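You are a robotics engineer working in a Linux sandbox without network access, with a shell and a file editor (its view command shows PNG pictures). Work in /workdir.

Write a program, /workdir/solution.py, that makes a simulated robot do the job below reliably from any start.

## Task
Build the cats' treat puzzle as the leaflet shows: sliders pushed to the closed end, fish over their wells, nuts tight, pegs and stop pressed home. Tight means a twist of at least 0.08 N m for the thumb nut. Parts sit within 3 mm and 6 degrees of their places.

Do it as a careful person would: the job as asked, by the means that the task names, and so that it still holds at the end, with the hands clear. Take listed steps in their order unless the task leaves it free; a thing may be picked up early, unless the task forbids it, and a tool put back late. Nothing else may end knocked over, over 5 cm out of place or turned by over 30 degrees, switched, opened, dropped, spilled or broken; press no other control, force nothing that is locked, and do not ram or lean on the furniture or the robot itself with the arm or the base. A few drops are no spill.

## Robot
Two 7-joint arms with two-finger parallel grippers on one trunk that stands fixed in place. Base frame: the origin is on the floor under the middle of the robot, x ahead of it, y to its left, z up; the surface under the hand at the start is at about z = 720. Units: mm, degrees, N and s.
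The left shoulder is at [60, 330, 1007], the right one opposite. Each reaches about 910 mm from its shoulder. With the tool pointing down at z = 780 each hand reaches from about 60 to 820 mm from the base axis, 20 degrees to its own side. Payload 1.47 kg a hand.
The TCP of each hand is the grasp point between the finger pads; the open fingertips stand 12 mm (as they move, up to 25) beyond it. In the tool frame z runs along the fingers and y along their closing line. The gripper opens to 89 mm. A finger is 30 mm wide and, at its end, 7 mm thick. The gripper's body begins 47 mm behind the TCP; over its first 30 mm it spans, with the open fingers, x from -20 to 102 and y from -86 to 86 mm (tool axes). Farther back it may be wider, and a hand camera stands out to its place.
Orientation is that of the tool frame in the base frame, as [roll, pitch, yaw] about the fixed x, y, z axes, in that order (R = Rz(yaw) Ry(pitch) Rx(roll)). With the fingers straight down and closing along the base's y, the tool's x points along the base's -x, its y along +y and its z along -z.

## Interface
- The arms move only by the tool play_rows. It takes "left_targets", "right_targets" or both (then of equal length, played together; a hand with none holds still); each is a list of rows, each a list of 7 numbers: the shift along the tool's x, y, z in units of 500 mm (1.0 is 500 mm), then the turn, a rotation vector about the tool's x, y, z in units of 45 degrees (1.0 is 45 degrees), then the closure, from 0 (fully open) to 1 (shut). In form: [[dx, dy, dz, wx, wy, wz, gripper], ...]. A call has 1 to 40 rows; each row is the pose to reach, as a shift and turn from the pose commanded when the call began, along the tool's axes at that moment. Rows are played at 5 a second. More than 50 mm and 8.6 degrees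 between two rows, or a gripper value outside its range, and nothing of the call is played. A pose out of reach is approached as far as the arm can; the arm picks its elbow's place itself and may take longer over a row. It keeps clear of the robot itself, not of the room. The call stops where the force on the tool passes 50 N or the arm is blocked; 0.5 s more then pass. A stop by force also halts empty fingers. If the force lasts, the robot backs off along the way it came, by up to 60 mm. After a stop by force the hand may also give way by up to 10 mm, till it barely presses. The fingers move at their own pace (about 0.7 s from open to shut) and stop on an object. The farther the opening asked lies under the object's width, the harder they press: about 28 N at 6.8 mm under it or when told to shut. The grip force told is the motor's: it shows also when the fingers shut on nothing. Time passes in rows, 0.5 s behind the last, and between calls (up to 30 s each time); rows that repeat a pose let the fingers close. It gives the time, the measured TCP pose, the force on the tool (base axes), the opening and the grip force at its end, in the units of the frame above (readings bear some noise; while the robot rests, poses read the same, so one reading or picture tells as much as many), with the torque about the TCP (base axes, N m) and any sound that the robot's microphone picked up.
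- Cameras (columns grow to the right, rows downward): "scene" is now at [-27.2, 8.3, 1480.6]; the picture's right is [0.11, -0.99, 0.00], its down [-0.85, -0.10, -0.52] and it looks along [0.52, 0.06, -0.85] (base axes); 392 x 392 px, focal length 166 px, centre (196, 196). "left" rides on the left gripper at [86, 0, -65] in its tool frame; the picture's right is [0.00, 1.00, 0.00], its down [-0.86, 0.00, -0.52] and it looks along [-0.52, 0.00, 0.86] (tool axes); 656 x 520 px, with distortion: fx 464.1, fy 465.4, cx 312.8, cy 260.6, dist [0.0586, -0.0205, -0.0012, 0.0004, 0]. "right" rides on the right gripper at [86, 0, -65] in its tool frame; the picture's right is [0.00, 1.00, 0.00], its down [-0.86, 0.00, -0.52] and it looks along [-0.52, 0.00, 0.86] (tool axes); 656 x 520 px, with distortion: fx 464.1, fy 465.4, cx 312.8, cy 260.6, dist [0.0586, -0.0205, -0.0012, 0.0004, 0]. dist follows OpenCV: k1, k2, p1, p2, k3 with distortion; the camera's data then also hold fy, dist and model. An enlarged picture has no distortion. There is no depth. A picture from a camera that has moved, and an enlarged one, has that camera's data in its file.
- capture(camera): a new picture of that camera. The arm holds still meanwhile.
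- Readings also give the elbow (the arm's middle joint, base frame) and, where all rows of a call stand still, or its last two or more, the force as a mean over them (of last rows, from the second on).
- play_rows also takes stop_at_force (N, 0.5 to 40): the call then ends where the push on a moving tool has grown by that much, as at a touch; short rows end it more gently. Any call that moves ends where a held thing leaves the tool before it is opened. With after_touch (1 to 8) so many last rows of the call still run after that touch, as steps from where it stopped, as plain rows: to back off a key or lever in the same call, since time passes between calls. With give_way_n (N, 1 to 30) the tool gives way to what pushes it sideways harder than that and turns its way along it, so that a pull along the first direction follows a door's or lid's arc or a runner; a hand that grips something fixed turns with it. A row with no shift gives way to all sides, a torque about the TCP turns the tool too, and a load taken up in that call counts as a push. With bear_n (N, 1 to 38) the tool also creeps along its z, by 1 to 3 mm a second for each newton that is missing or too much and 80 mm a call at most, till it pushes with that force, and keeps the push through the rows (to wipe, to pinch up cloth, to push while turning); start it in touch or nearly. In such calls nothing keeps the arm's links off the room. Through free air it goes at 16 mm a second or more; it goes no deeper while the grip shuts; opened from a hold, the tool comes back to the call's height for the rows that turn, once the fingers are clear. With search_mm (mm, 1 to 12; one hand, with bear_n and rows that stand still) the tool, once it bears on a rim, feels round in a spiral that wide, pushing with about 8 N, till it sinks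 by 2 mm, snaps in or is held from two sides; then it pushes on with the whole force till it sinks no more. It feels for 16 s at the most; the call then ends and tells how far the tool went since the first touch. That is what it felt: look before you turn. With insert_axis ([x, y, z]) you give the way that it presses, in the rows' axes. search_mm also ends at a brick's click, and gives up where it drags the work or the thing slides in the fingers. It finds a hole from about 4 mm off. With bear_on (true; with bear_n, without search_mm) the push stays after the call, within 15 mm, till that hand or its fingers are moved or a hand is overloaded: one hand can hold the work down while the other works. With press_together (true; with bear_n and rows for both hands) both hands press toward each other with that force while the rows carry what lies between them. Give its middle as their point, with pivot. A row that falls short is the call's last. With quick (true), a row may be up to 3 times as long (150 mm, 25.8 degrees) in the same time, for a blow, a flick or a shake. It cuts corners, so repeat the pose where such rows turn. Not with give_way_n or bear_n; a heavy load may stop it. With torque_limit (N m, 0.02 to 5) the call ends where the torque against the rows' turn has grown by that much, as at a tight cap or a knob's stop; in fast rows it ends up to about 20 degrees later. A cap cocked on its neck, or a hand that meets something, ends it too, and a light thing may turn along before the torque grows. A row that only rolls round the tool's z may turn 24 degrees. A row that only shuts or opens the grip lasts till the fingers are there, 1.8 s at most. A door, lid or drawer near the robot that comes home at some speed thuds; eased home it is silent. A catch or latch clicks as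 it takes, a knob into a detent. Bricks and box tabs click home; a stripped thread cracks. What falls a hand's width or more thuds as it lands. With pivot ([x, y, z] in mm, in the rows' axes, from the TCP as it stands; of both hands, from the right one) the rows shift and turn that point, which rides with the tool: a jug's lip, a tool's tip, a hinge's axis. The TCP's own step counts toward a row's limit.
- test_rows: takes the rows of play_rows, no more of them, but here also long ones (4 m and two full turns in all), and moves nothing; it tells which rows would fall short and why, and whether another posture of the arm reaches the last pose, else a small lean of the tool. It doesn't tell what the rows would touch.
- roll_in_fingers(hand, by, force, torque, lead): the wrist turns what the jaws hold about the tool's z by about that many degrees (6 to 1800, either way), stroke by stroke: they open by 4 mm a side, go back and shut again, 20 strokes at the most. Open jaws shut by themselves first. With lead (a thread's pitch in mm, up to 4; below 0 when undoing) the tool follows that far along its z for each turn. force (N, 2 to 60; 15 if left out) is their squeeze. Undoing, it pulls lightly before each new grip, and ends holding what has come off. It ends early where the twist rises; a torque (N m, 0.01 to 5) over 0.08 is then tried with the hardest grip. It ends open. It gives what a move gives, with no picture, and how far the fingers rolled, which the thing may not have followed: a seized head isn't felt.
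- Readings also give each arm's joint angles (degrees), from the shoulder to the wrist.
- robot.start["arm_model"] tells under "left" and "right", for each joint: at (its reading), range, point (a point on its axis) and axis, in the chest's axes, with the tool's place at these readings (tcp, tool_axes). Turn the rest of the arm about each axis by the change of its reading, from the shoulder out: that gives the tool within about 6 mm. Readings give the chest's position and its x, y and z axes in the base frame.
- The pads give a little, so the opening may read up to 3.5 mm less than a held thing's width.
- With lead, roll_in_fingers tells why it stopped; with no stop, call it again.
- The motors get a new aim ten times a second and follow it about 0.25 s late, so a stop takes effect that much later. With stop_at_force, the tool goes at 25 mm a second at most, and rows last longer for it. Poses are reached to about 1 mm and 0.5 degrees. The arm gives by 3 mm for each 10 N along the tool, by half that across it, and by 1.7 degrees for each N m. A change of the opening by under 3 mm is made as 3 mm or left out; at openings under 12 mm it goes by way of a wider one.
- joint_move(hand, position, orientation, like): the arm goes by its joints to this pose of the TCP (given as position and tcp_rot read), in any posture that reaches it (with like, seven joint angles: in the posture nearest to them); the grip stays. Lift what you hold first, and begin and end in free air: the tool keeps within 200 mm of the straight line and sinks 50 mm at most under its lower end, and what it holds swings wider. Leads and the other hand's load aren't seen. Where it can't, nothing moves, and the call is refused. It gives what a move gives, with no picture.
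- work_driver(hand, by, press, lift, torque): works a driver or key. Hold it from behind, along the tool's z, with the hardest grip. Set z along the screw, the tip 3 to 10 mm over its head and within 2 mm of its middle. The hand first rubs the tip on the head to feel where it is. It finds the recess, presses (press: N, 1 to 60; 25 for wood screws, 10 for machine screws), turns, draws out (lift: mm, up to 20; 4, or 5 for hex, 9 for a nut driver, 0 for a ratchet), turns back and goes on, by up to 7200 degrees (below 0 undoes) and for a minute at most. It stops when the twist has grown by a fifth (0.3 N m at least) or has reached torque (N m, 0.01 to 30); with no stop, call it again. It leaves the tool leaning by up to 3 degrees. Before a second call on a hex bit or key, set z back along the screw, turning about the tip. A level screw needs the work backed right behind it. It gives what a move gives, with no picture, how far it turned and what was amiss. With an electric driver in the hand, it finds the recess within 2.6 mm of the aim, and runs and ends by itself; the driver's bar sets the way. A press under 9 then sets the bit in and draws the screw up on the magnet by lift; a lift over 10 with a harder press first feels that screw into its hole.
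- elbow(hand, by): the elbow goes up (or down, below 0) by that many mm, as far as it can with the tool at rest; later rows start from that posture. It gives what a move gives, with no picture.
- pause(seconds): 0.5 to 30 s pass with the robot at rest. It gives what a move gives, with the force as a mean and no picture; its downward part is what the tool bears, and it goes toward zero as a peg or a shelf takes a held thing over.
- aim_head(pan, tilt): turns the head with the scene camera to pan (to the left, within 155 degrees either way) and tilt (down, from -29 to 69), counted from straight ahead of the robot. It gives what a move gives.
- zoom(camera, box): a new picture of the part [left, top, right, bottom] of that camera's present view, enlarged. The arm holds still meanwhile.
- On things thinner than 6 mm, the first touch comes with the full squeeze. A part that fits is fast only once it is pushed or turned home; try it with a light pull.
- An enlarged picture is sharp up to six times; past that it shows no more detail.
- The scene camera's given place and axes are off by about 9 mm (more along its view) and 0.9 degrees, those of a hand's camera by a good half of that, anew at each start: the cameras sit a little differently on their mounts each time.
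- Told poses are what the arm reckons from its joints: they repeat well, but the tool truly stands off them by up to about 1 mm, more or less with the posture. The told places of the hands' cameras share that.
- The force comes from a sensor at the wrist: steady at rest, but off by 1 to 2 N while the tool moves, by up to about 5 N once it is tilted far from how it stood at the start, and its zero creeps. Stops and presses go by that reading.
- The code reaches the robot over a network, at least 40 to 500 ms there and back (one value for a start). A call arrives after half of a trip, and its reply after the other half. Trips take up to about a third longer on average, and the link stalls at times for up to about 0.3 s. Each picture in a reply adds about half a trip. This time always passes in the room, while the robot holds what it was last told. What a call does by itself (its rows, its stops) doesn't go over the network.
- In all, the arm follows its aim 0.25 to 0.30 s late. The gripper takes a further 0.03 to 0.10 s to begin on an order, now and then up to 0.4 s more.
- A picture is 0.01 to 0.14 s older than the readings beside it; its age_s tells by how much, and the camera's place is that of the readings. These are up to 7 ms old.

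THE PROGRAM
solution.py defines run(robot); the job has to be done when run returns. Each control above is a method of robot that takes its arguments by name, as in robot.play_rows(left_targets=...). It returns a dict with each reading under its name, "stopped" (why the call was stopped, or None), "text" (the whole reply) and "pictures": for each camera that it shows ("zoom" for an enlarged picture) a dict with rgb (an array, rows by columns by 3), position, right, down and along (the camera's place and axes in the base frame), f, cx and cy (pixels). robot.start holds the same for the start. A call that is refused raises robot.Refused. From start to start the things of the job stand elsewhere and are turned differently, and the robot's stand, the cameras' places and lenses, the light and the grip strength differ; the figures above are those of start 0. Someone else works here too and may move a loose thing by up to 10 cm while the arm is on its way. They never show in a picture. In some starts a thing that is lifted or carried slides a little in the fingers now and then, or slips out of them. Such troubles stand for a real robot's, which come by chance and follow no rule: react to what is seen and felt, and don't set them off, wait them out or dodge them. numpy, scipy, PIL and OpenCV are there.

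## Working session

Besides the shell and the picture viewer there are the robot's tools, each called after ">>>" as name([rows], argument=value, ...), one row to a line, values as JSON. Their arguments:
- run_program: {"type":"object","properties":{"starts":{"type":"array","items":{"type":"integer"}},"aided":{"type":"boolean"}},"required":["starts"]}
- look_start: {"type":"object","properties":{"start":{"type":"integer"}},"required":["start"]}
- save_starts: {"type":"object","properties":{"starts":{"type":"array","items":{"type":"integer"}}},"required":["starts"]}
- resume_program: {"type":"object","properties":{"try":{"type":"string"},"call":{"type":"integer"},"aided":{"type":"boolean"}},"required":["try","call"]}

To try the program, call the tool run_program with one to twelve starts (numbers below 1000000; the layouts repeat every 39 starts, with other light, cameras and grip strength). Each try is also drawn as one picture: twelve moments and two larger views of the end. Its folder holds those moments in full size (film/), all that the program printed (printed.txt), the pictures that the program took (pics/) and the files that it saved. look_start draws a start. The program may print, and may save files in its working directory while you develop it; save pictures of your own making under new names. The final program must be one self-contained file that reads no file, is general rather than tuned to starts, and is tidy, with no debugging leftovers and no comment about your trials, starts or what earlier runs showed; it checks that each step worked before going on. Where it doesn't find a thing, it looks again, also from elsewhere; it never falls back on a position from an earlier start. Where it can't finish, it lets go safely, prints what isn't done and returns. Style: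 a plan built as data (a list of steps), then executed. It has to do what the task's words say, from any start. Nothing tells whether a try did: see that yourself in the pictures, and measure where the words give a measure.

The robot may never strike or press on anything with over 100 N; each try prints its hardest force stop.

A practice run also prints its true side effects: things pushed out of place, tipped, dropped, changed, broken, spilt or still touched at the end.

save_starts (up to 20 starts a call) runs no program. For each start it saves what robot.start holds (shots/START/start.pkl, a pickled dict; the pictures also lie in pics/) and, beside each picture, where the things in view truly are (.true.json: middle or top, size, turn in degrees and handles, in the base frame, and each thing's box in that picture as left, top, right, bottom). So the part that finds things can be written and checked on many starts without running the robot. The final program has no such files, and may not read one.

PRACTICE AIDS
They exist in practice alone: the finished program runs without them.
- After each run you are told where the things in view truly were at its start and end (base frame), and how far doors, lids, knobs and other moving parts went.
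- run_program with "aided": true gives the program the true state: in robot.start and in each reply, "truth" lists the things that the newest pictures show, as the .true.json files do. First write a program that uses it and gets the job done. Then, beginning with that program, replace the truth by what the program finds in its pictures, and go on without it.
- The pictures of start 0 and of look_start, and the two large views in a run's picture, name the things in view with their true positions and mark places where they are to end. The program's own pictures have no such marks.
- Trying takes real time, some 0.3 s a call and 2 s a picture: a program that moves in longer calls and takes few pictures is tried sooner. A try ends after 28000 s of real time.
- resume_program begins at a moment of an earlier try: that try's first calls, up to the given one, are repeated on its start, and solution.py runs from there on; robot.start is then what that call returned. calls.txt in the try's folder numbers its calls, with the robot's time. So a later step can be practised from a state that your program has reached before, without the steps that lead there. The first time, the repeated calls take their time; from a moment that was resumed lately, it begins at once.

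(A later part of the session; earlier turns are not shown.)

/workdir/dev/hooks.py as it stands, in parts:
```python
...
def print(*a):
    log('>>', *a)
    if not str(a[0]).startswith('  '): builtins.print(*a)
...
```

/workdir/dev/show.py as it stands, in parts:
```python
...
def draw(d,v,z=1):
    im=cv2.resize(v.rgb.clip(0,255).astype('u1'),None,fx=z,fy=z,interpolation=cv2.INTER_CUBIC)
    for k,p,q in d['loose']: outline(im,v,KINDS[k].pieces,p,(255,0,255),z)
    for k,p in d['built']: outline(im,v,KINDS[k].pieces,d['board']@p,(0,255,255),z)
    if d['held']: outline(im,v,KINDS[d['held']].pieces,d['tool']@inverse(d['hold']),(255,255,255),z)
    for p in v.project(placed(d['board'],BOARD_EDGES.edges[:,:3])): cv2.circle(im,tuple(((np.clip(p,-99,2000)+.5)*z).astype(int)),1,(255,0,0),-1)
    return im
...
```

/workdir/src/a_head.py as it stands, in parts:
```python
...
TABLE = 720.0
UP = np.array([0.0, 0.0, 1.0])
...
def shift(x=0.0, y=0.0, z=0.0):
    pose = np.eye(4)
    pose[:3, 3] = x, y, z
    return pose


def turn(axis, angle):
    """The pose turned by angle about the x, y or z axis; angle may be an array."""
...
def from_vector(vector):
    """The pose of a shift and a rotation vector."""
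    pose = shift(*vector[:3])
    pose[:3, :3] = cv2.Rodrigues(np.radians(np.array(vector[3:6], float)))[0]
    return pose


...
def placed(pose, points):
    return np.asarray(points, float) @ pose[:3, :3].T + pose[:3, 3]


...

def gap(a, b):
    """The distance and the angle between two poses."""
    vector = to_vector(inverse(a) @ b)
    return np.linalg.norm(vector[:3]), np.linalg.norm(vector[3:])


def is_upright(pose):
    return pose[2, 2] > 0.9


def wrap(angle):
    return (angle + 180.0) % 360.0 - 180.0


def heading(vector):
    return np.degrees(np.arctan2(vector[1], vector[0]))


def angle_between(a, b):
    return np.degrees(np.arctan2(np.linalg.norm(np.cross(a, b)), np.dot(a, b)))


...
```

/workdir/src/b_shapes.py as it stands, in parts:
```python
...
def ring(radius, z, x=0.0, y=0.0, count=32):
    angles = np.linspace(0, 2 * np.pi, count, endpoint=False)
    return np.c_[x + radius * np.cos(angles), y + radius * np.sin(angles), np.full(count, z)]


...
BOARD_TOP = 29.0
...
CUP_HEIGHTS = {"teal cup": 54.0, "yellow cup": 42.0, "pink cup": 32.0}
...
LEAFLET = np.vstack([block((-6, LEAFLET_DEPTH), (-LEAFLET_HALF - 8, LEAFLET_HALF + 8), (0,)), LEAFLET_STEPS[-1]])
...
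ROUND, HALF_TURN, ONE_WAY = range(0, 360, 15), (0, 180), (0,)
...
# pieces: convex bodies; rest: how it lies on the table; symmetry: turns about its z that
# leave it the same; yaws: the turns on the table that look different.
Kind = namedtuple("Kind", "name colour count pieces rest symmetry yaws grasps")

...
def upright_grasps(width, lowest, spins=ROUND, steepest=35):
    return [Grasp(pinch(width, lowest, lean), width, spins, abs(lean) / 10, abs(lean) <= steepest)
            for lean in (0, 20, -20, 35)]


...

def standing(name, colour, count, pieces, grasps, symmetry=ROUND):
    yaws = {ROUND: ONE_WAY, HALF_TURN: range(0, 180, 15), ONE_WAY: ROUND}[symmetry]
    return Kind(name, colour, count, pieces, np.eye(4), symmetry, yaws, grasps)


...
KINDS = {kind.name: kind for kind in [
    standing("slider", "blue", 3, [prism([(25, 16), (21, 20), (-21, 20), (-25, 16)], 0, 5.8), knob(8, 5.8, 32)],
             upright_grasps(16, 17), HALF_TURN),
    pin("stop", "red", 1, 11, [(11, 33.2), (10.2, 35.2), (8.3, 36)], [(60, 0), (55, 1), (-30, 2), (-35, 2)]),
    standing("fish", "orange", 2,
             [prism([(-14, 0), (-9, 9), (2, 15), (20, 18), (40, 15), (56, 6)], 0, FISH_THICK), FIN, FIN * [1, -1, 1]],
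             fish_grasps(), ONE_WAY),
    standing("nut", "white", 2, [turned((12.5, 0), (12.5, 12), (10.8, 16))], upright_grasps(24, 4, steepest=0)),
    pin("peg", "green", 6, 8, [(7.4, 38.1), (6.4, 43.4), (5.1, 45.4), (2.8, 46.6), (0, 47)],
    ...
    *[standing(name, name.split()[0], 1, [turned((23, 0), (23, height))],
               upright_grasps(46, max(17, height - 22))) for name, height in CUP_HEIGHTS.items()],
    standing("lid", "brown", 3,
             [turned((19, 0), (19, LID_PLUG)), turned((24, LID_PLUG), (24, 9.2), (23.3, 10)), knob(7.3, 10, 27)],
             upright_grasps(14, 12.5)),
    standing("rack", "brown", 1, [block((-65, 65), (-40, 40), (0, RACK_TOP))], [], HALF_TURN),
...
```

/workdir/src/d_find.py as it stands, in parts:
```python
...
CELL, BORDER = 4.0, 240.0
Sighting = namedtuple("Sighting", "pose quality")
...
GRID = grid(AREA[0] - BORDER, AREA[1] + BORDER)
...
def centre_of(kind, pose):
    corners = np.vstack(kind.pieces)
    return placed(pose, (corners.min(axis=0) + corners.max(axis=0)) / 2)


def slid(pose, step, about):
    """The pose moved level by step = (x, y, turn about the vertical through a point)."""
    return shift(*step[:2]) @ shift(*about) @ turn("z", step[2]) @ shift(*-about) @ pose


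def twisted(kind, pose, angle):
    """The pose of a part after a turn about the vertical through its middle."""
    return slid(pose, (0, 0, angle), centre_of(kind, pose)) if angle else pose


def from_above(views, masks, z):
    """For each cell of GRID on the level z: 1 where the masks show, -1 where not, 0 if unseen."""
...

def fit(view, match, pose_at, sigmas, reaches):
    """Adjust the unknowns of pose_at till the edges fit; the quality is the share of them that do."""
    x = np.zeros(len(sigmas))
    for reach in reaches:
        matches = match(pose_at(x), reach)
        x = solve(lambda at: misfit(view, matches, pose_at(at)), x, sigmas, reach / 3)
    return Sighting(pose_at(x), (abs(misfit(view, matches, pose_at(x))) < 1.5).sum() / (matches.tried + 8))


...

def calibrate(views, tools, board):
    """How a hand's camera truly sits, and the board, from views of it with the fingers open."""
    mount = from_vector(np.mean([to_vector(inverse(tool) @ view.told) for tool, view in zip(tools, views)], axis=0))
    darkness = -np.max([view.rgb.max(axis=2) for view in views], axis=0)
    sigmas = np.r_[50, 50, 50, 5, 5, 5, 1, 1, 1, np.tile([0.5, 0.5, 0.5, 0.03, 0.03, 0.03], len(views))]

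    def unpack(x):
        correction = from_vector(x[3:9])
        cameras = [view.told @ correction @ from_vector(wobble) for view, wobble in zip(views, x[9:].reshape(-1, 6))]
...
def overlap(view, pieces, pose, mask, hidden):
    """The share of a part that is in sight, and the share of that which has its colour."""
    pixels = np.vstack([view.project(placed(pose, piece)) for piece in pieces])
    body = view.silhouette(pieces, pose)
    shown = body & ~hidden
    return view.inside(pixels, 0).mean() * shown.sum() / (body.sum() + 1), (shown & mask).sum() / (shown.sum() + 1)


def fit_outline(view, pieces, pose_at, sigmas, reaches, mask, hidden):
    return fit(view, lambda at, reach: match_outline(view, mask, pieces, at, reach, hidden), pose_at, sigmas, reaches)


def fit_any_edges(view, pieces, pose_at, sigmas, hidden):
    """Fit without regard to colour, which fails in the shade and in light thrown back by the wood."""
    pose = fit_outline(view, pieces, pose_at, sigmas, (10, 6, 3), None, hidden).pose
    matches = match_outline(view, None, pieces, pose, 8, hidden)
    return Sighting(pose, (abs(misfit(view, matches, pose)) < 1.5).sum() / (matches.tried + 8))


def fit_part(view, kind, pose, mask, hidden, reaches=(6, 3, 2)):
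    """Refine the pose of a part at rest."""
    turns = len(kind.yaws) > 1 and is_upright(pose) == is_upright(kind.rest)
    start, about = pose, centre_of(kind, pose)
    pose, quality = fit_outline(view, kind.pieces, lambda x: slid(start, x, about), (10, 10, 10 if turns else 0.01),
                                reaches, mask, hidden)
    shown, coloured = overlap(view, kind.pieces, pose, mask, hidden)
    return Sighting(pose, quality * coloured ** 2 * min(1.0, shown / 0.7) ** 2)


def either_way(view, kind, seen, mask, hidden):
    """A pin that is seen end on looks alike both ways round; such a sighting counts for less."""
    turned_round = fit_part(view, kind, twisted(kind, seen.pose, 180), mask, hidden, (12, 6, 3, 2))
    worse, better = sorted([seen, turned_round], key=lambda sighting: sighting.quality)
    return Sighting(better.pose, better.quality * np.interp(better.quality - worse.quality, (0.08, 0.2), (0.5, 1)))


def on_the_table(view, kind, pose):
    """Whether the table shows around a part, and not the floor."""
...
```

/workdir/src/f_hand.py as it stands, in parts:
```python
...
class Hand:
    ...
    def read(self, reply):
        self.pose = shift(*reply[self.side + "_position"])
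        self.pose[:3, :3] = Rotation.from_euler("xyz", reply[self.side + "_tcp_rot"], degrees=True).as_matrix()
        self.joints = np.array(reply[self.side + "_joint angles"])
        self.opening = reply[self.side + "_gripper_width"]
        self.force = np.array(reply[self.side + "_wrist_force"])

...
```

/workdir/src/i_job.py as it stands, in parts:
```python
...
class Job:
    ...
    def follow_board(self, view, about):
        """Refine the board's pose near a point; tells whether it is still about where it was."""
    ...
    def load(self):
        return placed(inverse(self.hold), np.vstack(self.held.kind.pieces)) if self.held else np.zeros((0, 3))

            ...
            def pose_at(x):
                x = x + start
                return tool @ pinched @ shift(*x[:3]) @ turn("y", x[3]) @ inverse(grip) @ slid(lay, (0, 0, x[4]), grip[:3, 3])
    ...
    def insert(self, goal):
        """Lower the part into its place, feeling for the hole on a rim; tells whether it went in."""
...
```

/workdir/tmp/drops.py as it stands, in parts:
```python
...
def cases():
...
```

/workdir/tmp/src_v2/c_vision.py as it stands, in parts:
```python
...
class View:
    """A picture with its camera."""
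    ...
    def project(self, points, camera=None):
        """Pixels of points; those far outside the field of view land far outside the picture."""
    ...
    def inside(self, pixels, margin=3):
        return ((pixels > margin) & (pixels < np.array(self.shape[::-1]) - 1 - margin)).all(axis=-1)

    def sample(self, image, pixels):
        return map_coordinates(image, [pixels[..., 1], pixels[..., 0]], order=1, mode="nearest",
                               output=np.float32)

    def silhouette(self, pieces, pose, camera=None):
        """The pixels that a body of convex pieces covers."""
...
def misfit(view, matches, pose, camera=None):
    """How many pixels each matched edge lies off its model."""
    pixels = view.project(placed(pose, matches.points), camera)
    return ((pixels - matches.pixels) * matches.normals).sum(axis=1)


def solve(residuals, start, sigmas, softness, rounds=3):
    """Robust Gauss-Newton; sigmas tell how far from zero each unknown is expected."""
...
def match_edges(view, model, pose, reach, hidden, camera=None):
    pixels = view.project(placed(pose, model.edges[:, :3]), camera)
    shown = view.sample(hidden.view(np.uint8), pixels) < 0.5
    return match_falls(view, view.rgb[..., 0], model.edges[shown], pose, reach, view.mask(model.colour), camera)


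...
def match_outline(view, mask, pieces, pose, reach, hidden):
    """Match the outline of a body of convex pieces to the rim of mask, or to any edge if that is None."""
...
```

View /workdir/tmp/d1.png

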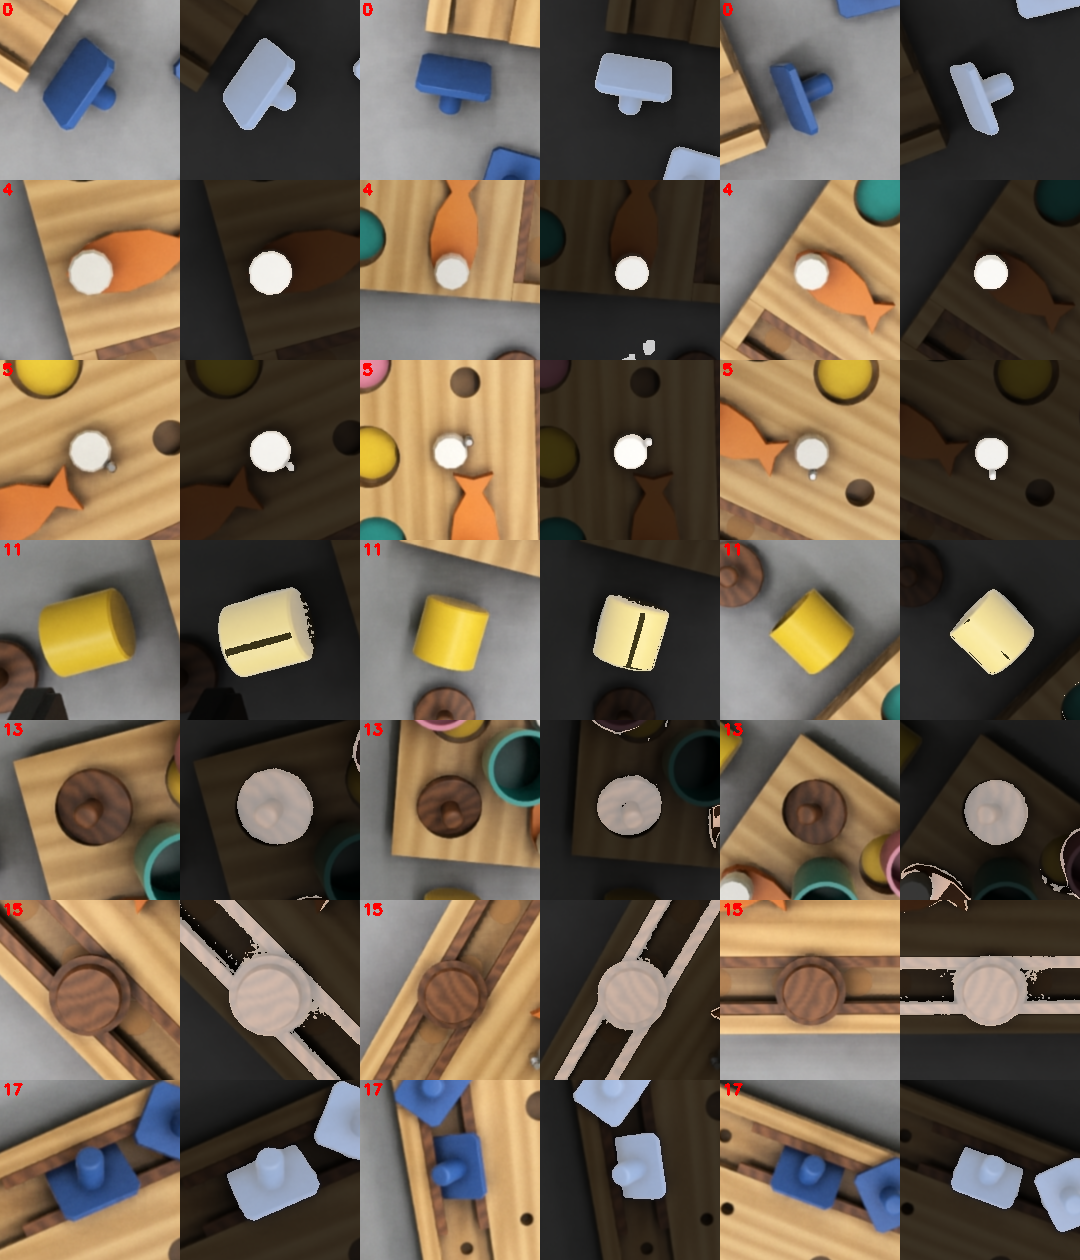

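```bash
cd /workdir; cp -r src tmp/src_v3; cat tmp/edit1.py | head -20; cat > tmp/e20.py <<'EOF'
import sys; sys.path.insert(0,'/workdir/tmp')
def sub(path,old,new):
    p='/workdir/src/'+path; s=open(p).read(); assert s.count(old)==1,(path,s.count(old),old[:60]); open(p,'w').write(s.replace(old,new))
def between(path,a,b,new):
    p='/workdir/src/'+path; s=open(p).read(); assert s.count(a)==1,(path,s.count(a),a); i=s.index(a); j=s.index(b,i) if b else len(s); open(p,'w').write(s[:i]+new+s[j:])
EOF
cat > tmp/e21.py <<'EOF'
from e20 import *
# ---- shapes: marks
sub('b_shapes.py','''# leave it the same; yaws: the turns on the table that look different.
Kind = namedtuple("Kind", "name colour count pieces rest symmetry yaws grasps")''','''# leave it the same; yaws: the turns on the table that look different; mark: a round edge on
# one end face, which tells that end from the other.
Kind = namedtuple("Kind", "name colour count pieces rest symmetry yaws grasps mark", defaults=[None])''')
sub('b_shapes.py','''def standing(name, colour, count, pieces, grasps, symmetry=ROUND):
    yaws = {ROUND: ONE_WAY, HALF_TURN: range(0, 180, 15), ONE_WAY: ROUND}[symmetry]
    return Kind(name, colour, count, pieces, np.eye(4), symmetry, yaws, grasps)''','''def standing(name, colour, count, pieces, grasps, symmetry=ROUND, mark=None):
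    yaws = {ROUND: ONE_WAY, HALF_TURN: range(0, 180, 15), ONE_WAY: ROUND}[symmetry]
    return Kind(name, colour, count, pieces, np.eye(4), symmetry, yaws, grasps, mark)''')
sub('b_shapes.py','''upright_grasps(24, 4, steepest=0)),''','''upright_grasps(24, 4, steepest=0),
             mark=ring(4.3, 0)),''')
sub('b_shapes.py','''upright_grasps(46, max(17, height - 22))) for name, height in CUP_HEIGHTS.items()],''','''upright_grasps(46, max(17, height - 22)), mark=ring(19.8, height))
      for name, height in CUP_HEIGHTS.items()],''')
sub('b_shapes.py','''             upright_grasps(14, 12.5)),''','''             upright_grasps(14, 12.5), mark=ring(19, 0)),''')
sub('a_head.py','''def wrap(angle):''','''def tilt(pose):
    return angle_between(pose[:3, 2], UP)


def wrap(angle):''')
sub('a_head.py','''def gap(a, b):''','''def about(point, change):
    """A change of pose that turns about a point."""
    return shift(*point) @ change @ shift(*-np.asarray(point))


def gap(a, b):''')
# ---- fitting in several views
between('d_find.py','def slid(pose, step, about):','def twisted','''def slid(pose, step, pivot):
    """The pose moved level by step = (x, y, turn about the vertical through a point)."""
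    return about(pivot, shift(*step[:2]) @ turn("z", step[2])) @ pose


''')
between('d_find.py','def fit(view, match','def calibrate','''def fit(views, match, pose_at, sigmas, reaches):
    """Adjust the unknowns of pose_at till the edges fit; the quality is the share of them that do."""
    def residuals(at):
        return np.concatenate([misfit(view, found, pose_at(at)) for view, found in zip(views, matches)])

    x = np.zeros(len(sigmas))
    for reach in reaches:
        matches = [match(view, pose_at(x), reach) for view in views]
        x = solve(residuals, x, sigmas, reach / 3)
    return Sighting(pose_at(x), (abs(residuals(x)) < 1.5).sum() / (sum(found.tried for found in matches) + 8))


def fit_edges(view, model, pose, hidden, pivot, sigmas, reaches):
    """Refine the pose of the board or the rack, most exactly near a point."""
    return fit([view], lambda _, at, reach: match_edges(view, model, at, reach, hidden),
               lambda x: slid(pose, x, pivot), sigmas, reaches)


''')
between('d_find.py','def fit_outline','def either_way','''def fit_outline(view, pieces, pose_at, sigmas, reaches, mask, hidden):
    return fit([view], lambda _, at, reach: match_outline(view, mask, pieces, at, reach, hidden),
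               pose_at, sigmas, reaches)


def agreement(view, pieces, pose, hidden):
    """At how many points of an outline the strongest edge nearby is the outline itself, and how many were tried."""
    matches = match_outline(view, None, pieces, pose, 8, hidden)
    return np.array([(abs(misfit(view, matches, pose)) < 1.5).sum(), matches.tried])


def fit_any_edges(view, pieces, pose_at, sigmas, hidden):
    """Fit without regard to colour, which fails in the shade and in light thrown back by the wood."""
    pose = fit_outline(view, pieces, pose_at, sigmas, (10, 6, 3), None, hidden).pose
    agreeing, tried = agreement(view, pieces, pose, hidden)
    return Sighting(pose, agreeing / (tried + 8))


def fit_part(view, kind, pose, mask, hidden, reaches=(6, 3, 2)):
    """Refine the pose of a part at rest."""
    turns = kind.symmetry is not ROUND or not is_upright(pose)
    start, pivot = pose, centre_of(kind, pose)
    pose, quality = fit_outline(view, kind.pieces, lambda x: slid(start, x, pivot), (10, 10, 10 if turns else 0.01),
                                reaches, mask, hidden)
    shown, coloured = overlap(view, kind.pieces, pose, mask, hidden)
    return Sighting(pose, quality * coloured ** 2 * min(1.0, shown / 0.7) ** 2)


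''')
open('/workdir/src/d_find.py','a').write('''# ---------------------------------------------------------------- finding a part that lies anyhow

def colour_peaks(views, masks, size):
    """The spots over the table in which most views show a patch of the masks, the best first."""
    levels = TABLE + np.arange(8.0, 70.0, 10.0)
    votes = np.array([cv2.GaussianBlur(sum(from_above([view], [mask], z) for view, mask in zip(views, masks)),
                                       (0, 0), size / 5 / CELL) for z in levels])
    for _ in range(12):
        level, i, j = np.unravel_index(votes.argmax(), votes.shape)
        if votes[level, i, j] < 0.1:
            return
        yield GRID[i, j] + levels[level] * UP
        votes[:, np.linalg.norm(GRID - GRID[i, j], axis=2) < size] = 0


def coverage(views, masks, kind, pose):
    """The pixels of a part's silhouettes that lie in the masks, less half of those that do not."""
    total = 0.0
    for view, mask in zip(views, masks):
        body = view.silhouette(kind.pieces, pose) & ~view.fingers
        total += 1.5 * np.count_nonzero(body & mask) - 0.5 * np.count_nonzero(body)
    return total


def fit_freely(views, masks, kind, pose):
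    """Refine a pose in all its six freedoms."""
    pivot, mask_of = centre_of(kind, pose), dict(zip(views, masks))
    return fit(views, lambda view, at, reach: match_outline(view, mask_of[view], kind.pieces, at, reach, view.fingers),
               lambda x: about(pivot, from_vector(x)) @ pose, (10, 10, 10, 20, 20, 20), (14, 10, 6, 4, 2))


def mark_shows(views, kind, pose):
    """From -1 to 1: how well the mark shows in the views that face it."""
    if kind.mark is None:
        return 0.0
    centre = placed(pose, kind.mark.mean(axis=0))
    facing = [view for view in views
              if angle_between(view.pose[:3, 3] - centre, centre - centre_of(kind, pose)) < 75]
    agreeing, tried = sum((agreement(view, [kind.mark], pose, view.fingers) for view in facing), np.zeros(2))
    return (2 * agreeing - tried) / (tried + 8)


def fit_anyhow(views, masks, kind, spot):
    """The pose that best explains the masks around a spot."""
    spins = {ROUND: ONE_WAY, HALF_TURN: range(0, 180, 45), ONE_WAY: range(0, 360, 45)}[kind.symmetry]
    middle = shift(*-kind.pieces[0].mean(axis=0))
    seeds = [shift(*spot) @ turn("z", side) @ turn("y", tipped) @ turn("z", spin - side) @ middle
             for tipped in (0, 30, 60, 90, 120, 150, 180) for side in (range(0, 360, 30) if tipped % 180 else (0,))
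             for spin in spins]
    seeds.sort(key=lambda pose: -coverage(views, masks, kind, pose))
    fitted = [fit_freely(views, masks, kind, pose) for pose in seeds[:16]]
    best = max(fitted, key=lambda seen: seen.quality).pose
    pivot = placed(best, max(kind.pieces, key=lambda piece: piece[:, 0].max()).mean(axis=0))
    fitted.append(fit_freely(views, masks, kind, about(pivot, from_vector(np.r_[0, 0, 0, 180 * best[:3, 1]])) @ best))
    return max(fitted, key=lambda seen: seen.quality + 0.15 * mark_shows(views, kind, seen.pose)
               - 0.05 * max(0, TABLE - 2 - placed(seen.pose, np.vstack(kind.pieces))[:, 2].min()))


''')
EOF
cd tmp && python e21.py && cd .. && python dev/build.py && cat dev/lib.py | head -30; tail -c 600 src/d_find.py | head -5; grep -n "about" src/*.py | grep -v '"""' 
```

```text
def sub(path, old, new, count=1):
    s=open(path).read(); assert s.count(old)>=1,(path,old); open(path,'w').write(s.replace(old,new,count))
def between(path, a, b, new):
    s=open(path).read(); i=s.index(a); j=s.index(b,i) if b else len(s); open(path,'w').write(s[:i]+new+s[j:])
1876 lines
import glob
_g={}
exec(compile(''.join(open(f).read() for f in sorted(glob.glob('/workdir/src/*.py'))),'solution','exec'),_g)
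globals().update(_g)
import numpy as np, pickle, json
np.set_printoptions(suppress=True,linewidth=170,precision=2)
t(key=lambda pose: -coverage(views, masks, kind, pose))
    fitted = [fit_freely(views, masks, kind, pose) for pose in seeds[:16]]
    best = max(fitted, key=lambda seen: seen.quality).pose
    pivot = placed(best, max(kind.pieces, key=lambda piece: piece[:, 0].max()).mean(axis=0))
    fitted.append(fit_freely(views, masks, kind, about(pivot, from_vector(np.r_[0, 0, 0, 180 * best[:3, 1]])) @ best))
src/a_head.py:85:def about(point, change):
src/b_shapes.py:53:# pose: the tool in the part's frame; spins: turns about the part's z that give a like grasp;
src/b_shapes.py:57:# pieces: convex bodies; rest: how it lies on the table; symmetry: turns about its z that
src/d_find.py:27:    return about(pivot, shift(*step[:2]) @ turn("z", step[2])) @ pose
src/d_find.py:263:               lambda x: about(pivot, from_vector(x)) @ pose, (10, 10, 10, 20, 20, 20), (14, 10, 6, 4, 2))
src/d_find.py:288:    fitted.append(fit_freely(views, masks, kind, about(pivot, from_vector(np.r_[0, 0, 0, 180 * best[:3, 1]])) @ best))
src/i_job.py:140:    def follow_board(self, view, about):
src/i_job.py:145:        found = fit_edges(view, BOARD_EDGES, self.scene.board, hidden, about, (3, 3, 0.3), (20, 10, 5, 3, 2))
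```

```bash
cd /workdir; cat > tmp/e22.py <<'EOF'
from e20 import *
between('d_find.py','    pivot = placed(best, max(kind','# ------------------------------------------' if False else None,'''    widest = max(kind.pieces, key=lambda piece: piece[:, 1].max())
    upside_down = best @ about(widest[:, 2].mean() * UP, turn("x", 180.0))
    fitted.append(fit_freely(views, masks, kind, upside_down))

    def merit(seen):
        sunk = TABLE - 2 - placed(seen.pose, np.vstack(kind.pieces))[:, 2].min()
        return seen.quality + 0.15 * mark_shows(views, kind, seen.pose) + 0.02 * seen.pose[2, 2] - 0.05 * max(0, sunk)

    return max(fitted, key=merit)


''')
sub('i_job.py','def follow_board(self, view, about):','def follow_board(self, view, point):')
sub('i_job.py','hidden, about, (3, 3, 0.3)','hidden, point, (3, 3, 0.3)')
EOF
cd tmp && python e22.py && cd .. && cat > tmp/t20.py <<'EOF'
from drops import *
import time
C=cases()
for i in map(int,sys.argv[1:]):
    c=C[i]; kind=KINDS[c['kind']]; L=[load(c['run'],n) for n in c['views'][:3]]; views=[v for d,v in L]; d=L[0][0]
    known=[placed(p,piece) for k,p,q in d['loose'] if k in KINDS and KINDS[k].colour==kind.colour for piece in KINDS[k].pieces]+[placed(d['leaflet'],LEAFLET)]
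    masks=[v.mask(kind.colour)&~v.silhouette(known,np.eye(4)) for v in views]
    t0=time.time(); size=2*kind.pieces[0][:,1].max()
    peaks=list(colour_peaks(views,masks,size)); t1=time.time()
    tr=c['truth'] or (c['spot'],-1,0)
    k=min(range(len(peaks)),key=lambda k:np.linalg.norm((peaks[k]-tr[0])[:2])) if peaks else None
    if k is None: print(i,'no peak'); continue
    s=fit_anyhow(views,masks,kind,peaks[k])
    print(i,kind.name,'peak',k,'/',len(peaks),peaks[k]-tr[0],'| q%.2f'%s.quality,'mark %.2f'%mark_shows(views,kind,s.pose),centre_of(kind,s.pose)-tr[0],'tilt %.0f true %.0f'%(tilt(s.pose),tr[1]),'t %.1f %.1f'%(t1-t0,time.time()-t1),flush=True)
EOF
export OPENBLAS_NUM_THREADS=1; cd tmp; (python t20.py $(seq 0 2 39) > o1.txt &  python t20.py $(seq 1 2 39) > o2.txt; wait); cat o1.txt o2.txt | sort -n
```

```text
0 slider peak 0 / 1 [ 1.  7. -6.] | q0.95 mark 0.00 [0.86 0.29 1.23] tilt 114 true 115 t 2.7 2.9
1 slider peak 0 / 2 [  1.   1. -17.] | q0.98 mark 0.00 [ 0.47 -0.93  1.32] tilt 3 true 0 t 2.7 2.7
2 fish peak 0 / 2 [ -1.   4. -16.] | q0.95 mark 0.00 [0.97 0.3  1.06] tilt 4 true 0 t 1.8 4.2
3 fish peak 0 / 5 [ 5.  5. -6.] | q0.90 mark 0.00 [0.59 0.   0.89] tilt 2 true 0 t 2.2 3.7
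4 nut peak 0 / 12 [ 0.  1. -6.] | q0.90 mark 0.00 [-0.57  0.1   0.31] tilt 5 true 0 t 2.5 2.3
5 nut peak 0 / 12 [0. 1. 1.] | q0.76 mark 0.00 [-0.38  0.31 -0.17] tilt 4 true 0 t 2.1 2.2
6 peg peak 1 / 3 [3. 9. 0.] | q0.97 mark 0.00 [1.12 0.04 1.62] tilt 90 true 91 t 2.2 3.0
7 peg peak 3 / 7 [ 6. -2.  0.] | q0.64 mark 0.00 [ 0.59 -0.28  4.18] tilt 85 true 91 t 2.1 3.0
8 peg peak 3 / 12 [ 2. -7. 10.] | q0.74 mark 0.00 [ 0.71 -0.1   1.03] tilt 84 true 91 t 2.2 2.6
9 peg peak 2 / 12 [-2. -3. 10.] | q0.92 mark 0.00 [0.06 0.42 3.24] tilt 81 true 91 t 2.2 2.7
10 teal cup peak 1 / 2 [ 3.  0. -8.] | q0.84 mark -0.15 [-0.87  2.2   1.5 ] tilt 5 true 0 t 1.9 3.1
11 yellow cup peak 0 / 2 [ 7. -2.  5.] | q0.63 mark 0.00 [ 1.61 -0.81 10.12] tilt 89 true 90 t 1.8 2.4
12 pink cup peak 0 / 2 [ -3.   3. -17.] | q0.85 mark 0.56 [-1.27  1.64  2.65] tilt 9 true 0 t 2.2 3.7
13 lid peak 0 / 10 [ -1.  -2. -16.] | q0.94 mark 0.00 [ 0.41 -1.29  3.44] tilt 13 true 24 t 1.9 3.1
14 lid peak 1 / 12 [ 1.  0. -6.] | q0.97 mark 0.00 [-1.35 -0.82  3.3 ] tilt 5 true 0 t 2.0 3.2
15 lid peak 0 / 12 [2. 0. 0.] | q0.58 mark 0.00 [ 2.09 -0.16 14.1 ] tilt 4 true 180 t 2.3 3.3
16 slider peak 0 / 1 [  0.   2. -17.] | q0.98 mark 0.00 [-1.75  0.9   1.96] tilt 4 true 0 t 2.2 3.7
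17 slider peak 1 / 2 [-10.  -3. -31.] | q0.80 mark 0.00 [ 0.82  0.05 -1.71] tilt 36 true 30 t 2.1 3.5
18 fish peak 0 / 2 [ 6. -2.  3.] | q0.95 mark 0.00 [-0.66 -0.17 -0.66] tilt 2 true 0 t 1.7 4.1
19 fish peak 0 / 4 [7. 2. 3.] | q0.81 mark 0.00 [-0.64  1.11  1.82] tilt 3 true 0 t 1.8 5.0
20 nut peak 0 / 1 [ 24.8  58.5 -95.4] | q0.85 mark 0.00 [ 23.25  59.95 -97.24] tilt 3 true -1 t 1.7 2.1
21 nut peak 3 / 4 [ 25.6  77.6 -35.3] | q0.85 mark 0.00 [ 32.21 101.96 -92.25] tilt 23 true -1 t 1.8 2.4
22 peg peak 0 / 3 [0. 3. 0.] | q0.96 mark 0.00 [-1.31  0.72 -0.35] tilt 91 true 91 t 1.6 2.4
23 peg peak 1 / 8 [-5.  0.  0.] | q0.96 mark 0.00 [-0.54  1.    1.92] tilt 95 true 91 t 1.8 2.1
24 peg peak 2 / 11 [ 0. -1.  0.] | q0.96 mark 0.00 [ 0.1   0.27 -0.61] tilt 86 true 91 t 1.5 2.0
25 teal cup peak 0 / 1 [ -6.  -1. -38.] | q0.94 mark 0.17 [-0.09  0.02 -2.04] tilt 64 true 64 t 1.4 2.7
26 yellow cup peak 1 / 2 [ 4. 15. -2.] | q0.70 mark 0.00 [-0.17  1.26 -6.26] tilt 176 true 0 t 1.4 2.5
27 pink cup peak 0 / 1 [  0.  -4. -10.] | q0.76 mark 0.04 [ 1.28 -3.18 -3.84] tilt 5 true 20 t 1.5 2.8
28 lid peak 0 / 2 [ -1.  -1. -15.] | q0.88 mark 0.00 [-0.4  -1.12  2.79] tilt 8 true 0 t 1.8 2.8
29 slider peak 0 / 1 [ -3.  -1. -27.] | q0.98 mark 0.00 [-1.59 -0.06  0.82] tilt 2 true 0 t 1.6 2.8
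30 fish peak 0 / 2 [  2.   0. -16.] | q0.93 mark 0.00 [-1.15  1.38  0.89] tilt 4 true 0 t 1.2 5.7
31 fish peak 1 / 5 [-4.  1.  3.] | q0.86 mark 0.00 [-1.    0.67  1.72] tilt 5 true 180 t 1.2 2.9
32 nut peak 0 / 9 [ 12.5  21.4 -41. ] | q0.85 mark 0.00 [ 13.79  21.74 -42.6 ] tilt 9 true -1 t 1.3 1.8
33 nut peak 1 / 4 [ 19.2  22.9 -51. ] | q0.81 mark 0.00 [ 17.5   21.23 -42.77] tilt 6 true -1 t 1.7 1.5
34 peg peak 0 / 3 [  2.  -5. -19.] | q0.97 mark 0.00 [0.55 0.33 0.51] tilt 84 true 91 t 1.3 1.7
35 peg peak 1 / 7 [0. 0. 1.] | q0.85 mark 0.00 [0.64 0.34 0.37] tilt 85 true 91 t 1.1 2.2
36 peg peak 0 / 12 [-1.  0.  0.] | q0.96 mark 0.00 [-0.19  0.47  1.63] tilt 91 true 91 t 1.5 1.7
37 peg peak 0 / 8 [-1.  0.  0.] | q0.97 mark 0.00 [0.38 0.54 0.36] tilt 90 true 91 t 1.9 1.8
38 teal cup peak 1 / 2 [ 2.  5. 12.] | q0.74 mark 0.03 [-1.6   3.16  1.08] tilt 9 true 0 t 1.5 1.9
39 yellow cup peak 0 / 1 [ -2.  10. -24.] | q0.96 mark -0.12 [-1.44  2.12 -1.34] tilt 18 true 18 t 1.4 2.0
```

```bash
cd /workdir/tmp; cat > t21.py <<'EOF'
from drops import *
import glob
ims=[]
for run in ['014_start3','014_start11','014_start22']:
  for f in sorted(glob.glob(f'../runs/{run}/v*.pkl')):
    d=pickle.load(open(f,'rb'))
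    if d['caller'][-1]!='take': continue
    v=View(d['pic'],d['cor'],d['gains'])
    for k,p,q in d['loose']:
        if k in CUP_HEIGHTS and np.linalg.norm(v.pose[:3,3]-p[:3,3])<230 and v.inside(v.project(p[:3,3]),70):
            p=fit_part(v,KINDS[k],p,v.mask(KINDS[k].colour),v.fingers).pose
            rs=np.arange(17,25,.25); prof=np.array([[v.sample(v.rgb[...,c],v.project(placed(p,ring(r,CUP_HEIGHTS[k],count=90)))) for c in range(3)] for r in rs])
            g=np.linalg.norm(np.diff(prof,axis=0),axis=1).mean(axis=1)
            print(run,f[-8:],k,'dist %.0f'%np.linalg.norm(v.pose[:3,3]-p[:3,3]),'inner',rs[g[:18].argmax()]+.125,'outer',rs[18+g[18:].argmax()]+.125,[round(mark_shows([v],KINDS[k]._replace(mark=ring(r,CUP_HEIGHTS[k])),p),2) for r in (19,19.4,19.8,20.2,20.6)])
EOF
OPENBLAS_NUM_THREADS=1 python t21.py
```

```text
014_start3 0306.pkl teal cup dist 201 inner 20.125 outer 23.375 [np.float64(-0.95), np.float64(-0.95), np.float64(0.96), np.float64(0.96), np.float64(0.61)]
014_start3 0326.pkl yellow cup dist 191 inner 20.125 outer 23.375 [np.float64(-0.95), np.float64(-0.67), np.float64(0.56), np.float64(0.96), np.float64(0.31)]
014_start3 0345.pkl pink cup dist 188 inner 20.125 outer 23.375 [np.float64(-0.95), np.float64(-0.34), np.float64(0.58), np.float64(0.95), np.float64(0.4)]
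014_start11 0258.pkl teal cup dist 206 inner 19.875 outer 23.125 [np.float64(-0.95), np.float64(-0.61), np.float64(0.43), np.float64(0.24), np.float64(-0.33)]
014_start11 0278.pkl yellow cup dist 195 inner 19.875 outer 23.125 [np.float64(-0.86), np.float64(-0.2), np.float64(0.73), np.float64(0.34), np.float64(-0.3)]
014_start11 0297.pkl pink cup dist 194 inner 20.125 outer 23.125 [np.float64(-0.91), np.float64(-0.3), np.float64(0.59), np.float64(0.45), np.float64(-0.17)]
014_start22 0250.pkl teal cup dist 197 inner 20.125 outer 23.125 [np.float64(-0.96), np.float64(-0.42), np.float64(0.96), np.float64(0.88), np.float64(-0.11)]
014_start22 0275.pkl yellow cup dist 192 inner 19.875 outer 23.375 [np.float64(-0.95), np.float64(-0.13), np.float64(0.91), np.float64(0.86), np.float64(-0.28)]
```

```bash
cd /workdir/tmp; cat > e23.py <<'EOF'
from e20 import *
sub('b_shapes.py','ring(19.8, height)','ring(20, height)')
between('d_find.py','def agreement','def fit_part','''def fit_any_edges(view, pieces, pose_at, sigmas, hidden):
    """Fit without regard to colour, which fails in the shade and in light thrown back by the wood."""
    pose = fit_outline(view, pieces, pose_at, sigmas, (10, 6, 3), None, hidden).pose
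    matches = match_outline(view, None, pieces, pose, 8, hidden)
    return Sighting(pose, (abs(misfit(view, matches, pose)) < 1.5).sum() / (matches.tried + 8))


''')
between('d_find.py','    agreeing, tried = sum(','def fit_anyhow','''    fits = [fit_outline(view, [kind.mark], lambda x: pose @ shift(*x), (1, 1, 1), (3, 3, 3), None, view.fingers)
            for view in facing]
    return 2 * np.mean([seen.quality for seen in fits]) - 1 if fits else 0.0


''')
EOF
python e23.py; cat > t22.py <<'EOF'
from drops import *
C=cases()
for i in map(int,sys.argv[1:]):
    c=C[i]; kind=KINDS[c['kind']]; L=[load(c['run'],n) for n in c['views'][:3]]; views=[v for d,v in L]; d=L[0][0]
    known=[placed(p,piece) for k,p,q in d['loose'] if k in KINDS and KINDS[k].colour==kind.colour for piece in KINDS[k].pieces]+[placed(d['leaflet'],LEAFLET)]
    masks=[v.mask(kind.colour)&~v.silhouette(known,np.eye(4)) for v in views]
    size=2*kind.pieces[0][:,1].max(); peaks=list(colour_peaks(views,masks,size)); tr=c['truth'] or (c['spot'],-1,0)
    k=min(range(len(peaks)),key=lambda k:np.linalg.norm((peaks[k]-tr[0])[:2]))
    s=fit_anyhow(views,masks,kind,peaks[k]); widest = max(kind.pieces, key=lambda piece: piece[:, 1].max())
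    f=fit_freely(views,masks,kind,s.pose @ about(widest[:, 2].mean() * UP, turn("x", 180.0)))
    print(i,kind.name,'| q%.2f'%s.quality,'mark %.2f'%mark_shows(views,kind,s.pose),centre_of(kind,s.pose)-tr[0],'tilt %.0f true %.0f'%(tilt(s.pose),tr[1]),'| flipped q%.2f mark %.2f'%(f.quality,mark_shows(views,kind,f.pose)),flush=True)
EOF
export OPENBLAS_NUM_THREADS=1; (python t22.py 4 5 10 11 12 13 14 15 20 > o1.txt &  python t22.py 21 25 26 27 28 32 33 38 39 > o2.txt; wait); cat o1.txt o2.txt | sort -n
```

```text
4 nut | q0.90 mark 0.00 [-0.57  0.1   0.31] tilt 5 true 0 | flipped q0.90 mark -1.00
5 nut | q0.76 mark 0.00 [-0.38  0.31 -0.17] tilt 4 true 0 | flipped q0.73 mark -1.00
10 teal cup | q0.83 mark 0.58 [-3.05 -1.21  1.66] tilt 8 true 0 | flipped q0.85 mark 0.00
11 yellow cup | q0.63 mark 0.00 [ 1.61 -0.81 10.12] tilt 89 true 90 | flipped q0.68 mark 0.00
12 pink cup | q0.85 mark 0.85 [-1.27  1.64  2.65] tilt 9 true 0 | flipped q0.82 mark 0.00
13 lid | q0.94 mark 0.00 [ 0.41 -1.29  3.44] tilt 13 true 24 | flipped q0.90 mark -0.44
14 lid | q0.97 mark 0.00 [-1.35 -0.82  3.3 ] tilt 5 true 0 | flipped q0.96 mark -0.11
15 lid | q0.58 mark 0.00 [ 2.09 -0.16 14.1 ] tilt 4 true 180 | flipped q0.56 mark 0.12
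20 nut | q0.85 mark 0.00 [ 23.25  59.95 -97.24] tilt 3 true -1 | flipped q0.85 mark -1.00
21 nut | q0.85 mark 0.00 [ 32.21 101.96 -92.25] tilt 23 true -1 | flipped q0.84 mark -1.00
25 teal cup | q0.88 mark 0.56 [-0.1   0.19 -3.84] tilt 63 true 64 | flipped q0.93 mark 0.00
26 yellow cup | q0.70 mark 0.85 [-0.17  1.26 -6.26] tilt 4 true 0 | flipped q0.69 mark 0.00
27 pink cup | q0.76 mark 0.66 [ 1.28 -3.18 -3.84] tilt 5 true 20 | flipped q0.72 mark 0.00
28 lid | q0.88 mark 0.00 [-0.4  -1.12  2.79] tilt 8 true 0 | flipped q0.87 mark -0.16
32 nut | q0.85 mark 0.00 [ 13.79  21.74 -42.6 ] tilt 9 true -1 | flipped q0.81 mark -0.93
33 nut | q0.81 mark 0.00 [ 17.5   21.23 -42.77] tilt 6 true -1 | flipped q0.78 mark -0.89
38 teal cup | q0.74 mark 0.77 [-1.6   3.16  1.08] tilt 9 true 0 | flipped q0.73 mark 0.00
39 yellow cup | q0.96 mark 0.75 [-1.44  2.12 -1.34] tilt 18 true 18 | flipped q0.97 mark 0.00
```

```bash
cd /workdir/tmp; cat > t23.py <<'EOF'
from drops import *
d,v=load('014_start3',420)
ys=np.arange(-100,-50,.5)
for z in (BOARD_TOP,):
    prof=np.array([v.sample(v.mask('brown').view('u1'),v.project(placed(d['board'],np.c_[np.arange(0,60.),np.full(60,y),np.full(60,z)]))).mean() for y in ys])
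    print([ (ys[i]+75) for i in np.flatnonzero(np.diff(prof>.5))])
EOF
OPENBLAS_NUM_THREADS=1 python t23.py; cd ..; cat runs/01[234]*/log.txt | grep "^  seen q" | awk '{print substr($2,2,3)}' | sort | uniq -c; cat runs/01[234]*/log.txt | grep -c "join " ; grep -h "^>>" runs/014*/log.txt | head
```

```text
[np.float64(-20.0), np.float64(-11.5), np.float64(12.0), np.float64(20.5)]
      1 0.0
      1 0.3
      2 0.4
      6 0.5
      9 0.6
     15 0.7
     57 0.8
     55 0.9
90
>> slider 3 at the closed end no slider is in reach
>> peg 4 pressed home the peg was not gripped
>> lid on the teal cup no lid is in reach
>> lid on the pink cup no lid is in reach
>> slider 2 at the closed end no slider is in reach
>> slider 3 at the closed end no slider is in reach
>> pink cup in its recess no pink cup is in reach
>> lid on the yellow cup no lid is in reach
>> lid on the pink cup no lid is in reach
>> slider 3 at the closed end no slider is in reach
```

```bash
cd /workdir; grep -B14 -A3 "not gripped" runs/014_start11/log.txt | cut -c1-220; echo; for r in runs/012* runs/013* runs/014*; do echo $r $(awk '/ join /{ if ($0 ~ /w(88|89|[3-8][0-9])\./ && $0 !~ /w(35|36|44|45)\./) e++; else {l++; s=s" "$7$8$9} } END{print e, l, s}' $r/log.txt | cut -c1-250); done
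```

```text
   #241 capture right
 LIES 241 green peg [722.0, 121.0, 728.0] [  -1.9 -191.2    8. ] tilt 91 yaw -60.0 [717.0, 739.0]
== peg 4 pressed home t=446 real=1128
 choose peg [ 484.5 -331.4  727.7] q0.91 left board cost 2.8 lean 60 goal [494.3 170.4 744. ]
   #243 t455 play r n34  p[280.7, -559.8, 1010.1] f[0.0, 0.3, -0.3] w88.8 q[-1, -50, -34, 145, -30, 72, 26]   
   #244 t457 join r n0  p[280.4, -559.6, 1009.6] f[0.3, -0.1, -0.3] w88.8 q[-46, -40, 0, 147, 0, 63, -2]   
   #246 t466 play l n40  p[671.2, 26.5, 934.4] f[-0.1, -0.2, 0.1] w30.0 q[6, 31, 29, 91, -38, 43, -86]   
   #247 t470 play l n16  p[473.1, -322.9, 806.4] f[-0.2, -0.4, -0.3] w30.0 q[41, 60, 30, 68, -62, 39, -120]   
   #248 capture left
  seen q0.90 [ 0.  -0.8  0. ] turn 0.1
   #249 t472 play l n1  p[473.2, -324.3, 776.8] f[0.0, -0.5, -0.1] w30.0 q[42, 63, 29, 67, -64, 37, -119]   
   #250 t475 play l n6 {'stop_at_force': 8} p[472.7, -324.2, 749.8] f[0.0, -0.2, 0.0] w30.0 q[43, 66, 28, 65, -65, 35, -118]   
  feel servo [ 0.1 -0.2  0.9] -> [-0.4 -0.1 -0.8]
   #251 t476 play l n1  p[472.7, -324.3, 750.6] f[0.1, -0.3, 0.0] w6.0 q[43, 66, 28, 65, -65, 35, -118]   
>> peg 4 pressed home the peg was not gripped
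   #252 t477 play l n1  p[472.8, -324.3, 750.5] f[0.0, -0.3, 0.3] w16.0 q[43, 66, 28, 65, -65, 35, -118]   
   #253 t478 play l n2  p[472.5, -323.8, 789.9] f[0.2, -0.3, -0.3] w16.0 q[42, 62, 29, 67, -62, 37, -120]   
== teal cup in its recess t=478 real=1189

runs/012_start1 7 6 -111.7,817.8]f[0.1, 216.1,853.6]f[0.2, -158.2,816.5]f[0.2, 169.1,838.3]f[0.6, -560.5,1010.1]f[-0.2, 169.7,856.9]f[0.2,
runs/012_start10 3 4 -560.1,1009.6]f[-0.1, 2.2,839.6]f[-0.2, 23.8,865.5]f[-0.6, 559.9,1009.8]f[-0.4,
runs/012_start8 2 8 -560.4,1009.7]f[-0.4, -88.7,817.5]f[0.2, -88.2,859.9]f[0.5, -51.5,861.6]f[0.4, -376.2,807.8]f[0.2, -98.9,868.7]f[0.3, 307.9,813.3]f[0.0, 560.2,1010.1]f[0.1,
runs/013_start1 4 8 -344.5,841.4]f[0.4, 212.4,866.2]f[0.4, 560.5,1009.8]f[0.2, 216.4,890.0]f[0.3, 560.3,1009.7]f[0.6, -157.2,837.9]f[0.1, -558.9,1009.7]f[0.0, 559.8,1009.6]f[0.1,
runs/013_start19 1 9 -354.6,882.3]f[-0.2, 42.6,895.4]f[-0.9, -402.0,840.9]f[0.0, -33.4,857.8]f[0.0, -461.7,837.0]f[-0.4, -202.9,837.3]f[-0.2, -560.7,1010.1]f[-0.4, -272.6,837.4]f[0.3, 559.8,1009.7]f[0.1,
runs/013_start36 3 6 -10.3,890.0]f[-0.3, 560.1,1010.1]f[0.0, -279.6,837.6]f[-0.6, -560.2,1010.1]f[-0.1, -84.1,867.7]f[-0.1, 560.0,1009.8]f[-0.3,
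runs/014_start11 10 1 -25.7,836.8]f[-0.1,
runs/014_start22 8
runs/014_start3 9 1 -232.0,837.7]f[0.7,
```

```bash
cd /workdir/tmp; cat > t24.py <<'EOF'
from drops import *
for f in sorted(glob.glob('../runs/014_start11/v*.pkl')):
    d=pickle.load(open(f,'rb'))
    t=[(x['centre'],x['yaw']) for x in d['truth'] or [] if 'peg' in x['name'] and np.hypot(x['centre'][0]-485,x['centre'][1]+332)<120 and 'rack' not in x['name']]
    if t: print(f[-8:],d['caller'][-1],t)
d,v=load('014_start11',248)
print([(k,centre_of(KINDS[k],p),heading(p[:3,2])) for k,p,q in d['loose'] if k=='peg'])
d['loose']=[x for x in d['loose'] if x[0] in KINDS]
cv2.imwrite('d2.png',draw(d,v,1.3)[...,::-1]); print(d['tool'])
EOF
OPENBLAS_NUM_THREADS=1 python t24.py; ls ../runs/014_start11 | grep -v pkl; sed -n 248,253p ../runs/014_start11/calls.txt | cut -c1-200
```

```text
0005.pkl look_at [([485.0, -332.0, 728.0], 144.0)]
0008.pkl look_at [([485.0, -332.0, 728.0], 144.0)]
0012.pkl look_at [([485.0, -332.0, 728.0], 144.0)]
0015.pkl look_at [([485.0, -332.0, 728.0], 144.0)]
0018.pkl look_at [([485.0, -332.0, 728.0], 144.0)]
0033.pkl look_at [([485.0, -332.0, 728.0], 144.0)]
0036.pkl look_at [([485.0, -332.0, 728.0], 144.0)]
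0084.pkl look_at [([485.0, -332.0, 728.0], 144.0)]
0087.pkl take [([485.0, -332.0, 728.0], 144.0)]
0098.pkl look_at [([485.0, -332.0, 728.0], 144.0)]
0104.pkl look_at [([485.0, -332.0, 728.0], 144.0)]
0110.pkl take [([485.0, -332.0, 728.0], 144.0)]
0120.pkl look_at [([485.0, -332.0, 728.0], 144.0)]
0123.pkl look_at [([485.0, -332.0, 728.0], 144.0)]
0126.pkl look_at [([485.0, -332.0, 728.0], 144.0)]
0132.pkl take [([485.0, -332.0, 728.0], 144.0)]
0142.pkl look_at [([485.0, -332.0, 728.0], 144.0)]
0146.pkl look_at [([485.0, -332.0, 728.0], 144.0)]
0149.pkl look_at [([485.0, -332.0, 728.0], 144.0)]
0153.pkl take [([485.0, -332.0, 728.0], 144.0)]
0164.pkl look_at [([485.0, -332.0, 728.0], 144.0)]
0167.pkl look_at [([485.0, -332.0, 728.0], 144.0)]
0170.pkl look_at [([485.0, -332.0, 728.0], 144.0)]
0248.pkl take [([485.0, -332.0, 728.0], 144.0)]
0269.pkl look_at [([487.0, -255.0, 728.0], -84.0)]
0272.pkl look_at [([487.0, -255.0, 728.0], -84.0)]
0275.pkl look_at [([487.0, -255.0, 728.0], -84.0)]
[('peg', array([ 636.59, -385.42,  727.7 ]), np.float64(11.63373796409201)), ('peg', array([ 676.54, -233.82,  727.7 ]), np.float64(72.26729490157926)), ('peg', array([ 484.46, -331.38,  727.7 ]), np.float64(144.57959461868268))]
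[[  -0.69    0.58    0.43  473.1 ]
 [   0.5     0.81   -0.3  -322.9 ]
 [  -0.52    0.     -0.85  806.4 ]
 [   0.      0.      0.      1.  ]]
calls.txt
film
film.png
log.txt
pics
printed.txt
solution.py
248 470.1 s capture
249 472.2 s play_rows
250 474.9 s play_rows
251 476.1 s play_rows
252 477.2 s play_rows
253 478.3 s play_rows
```

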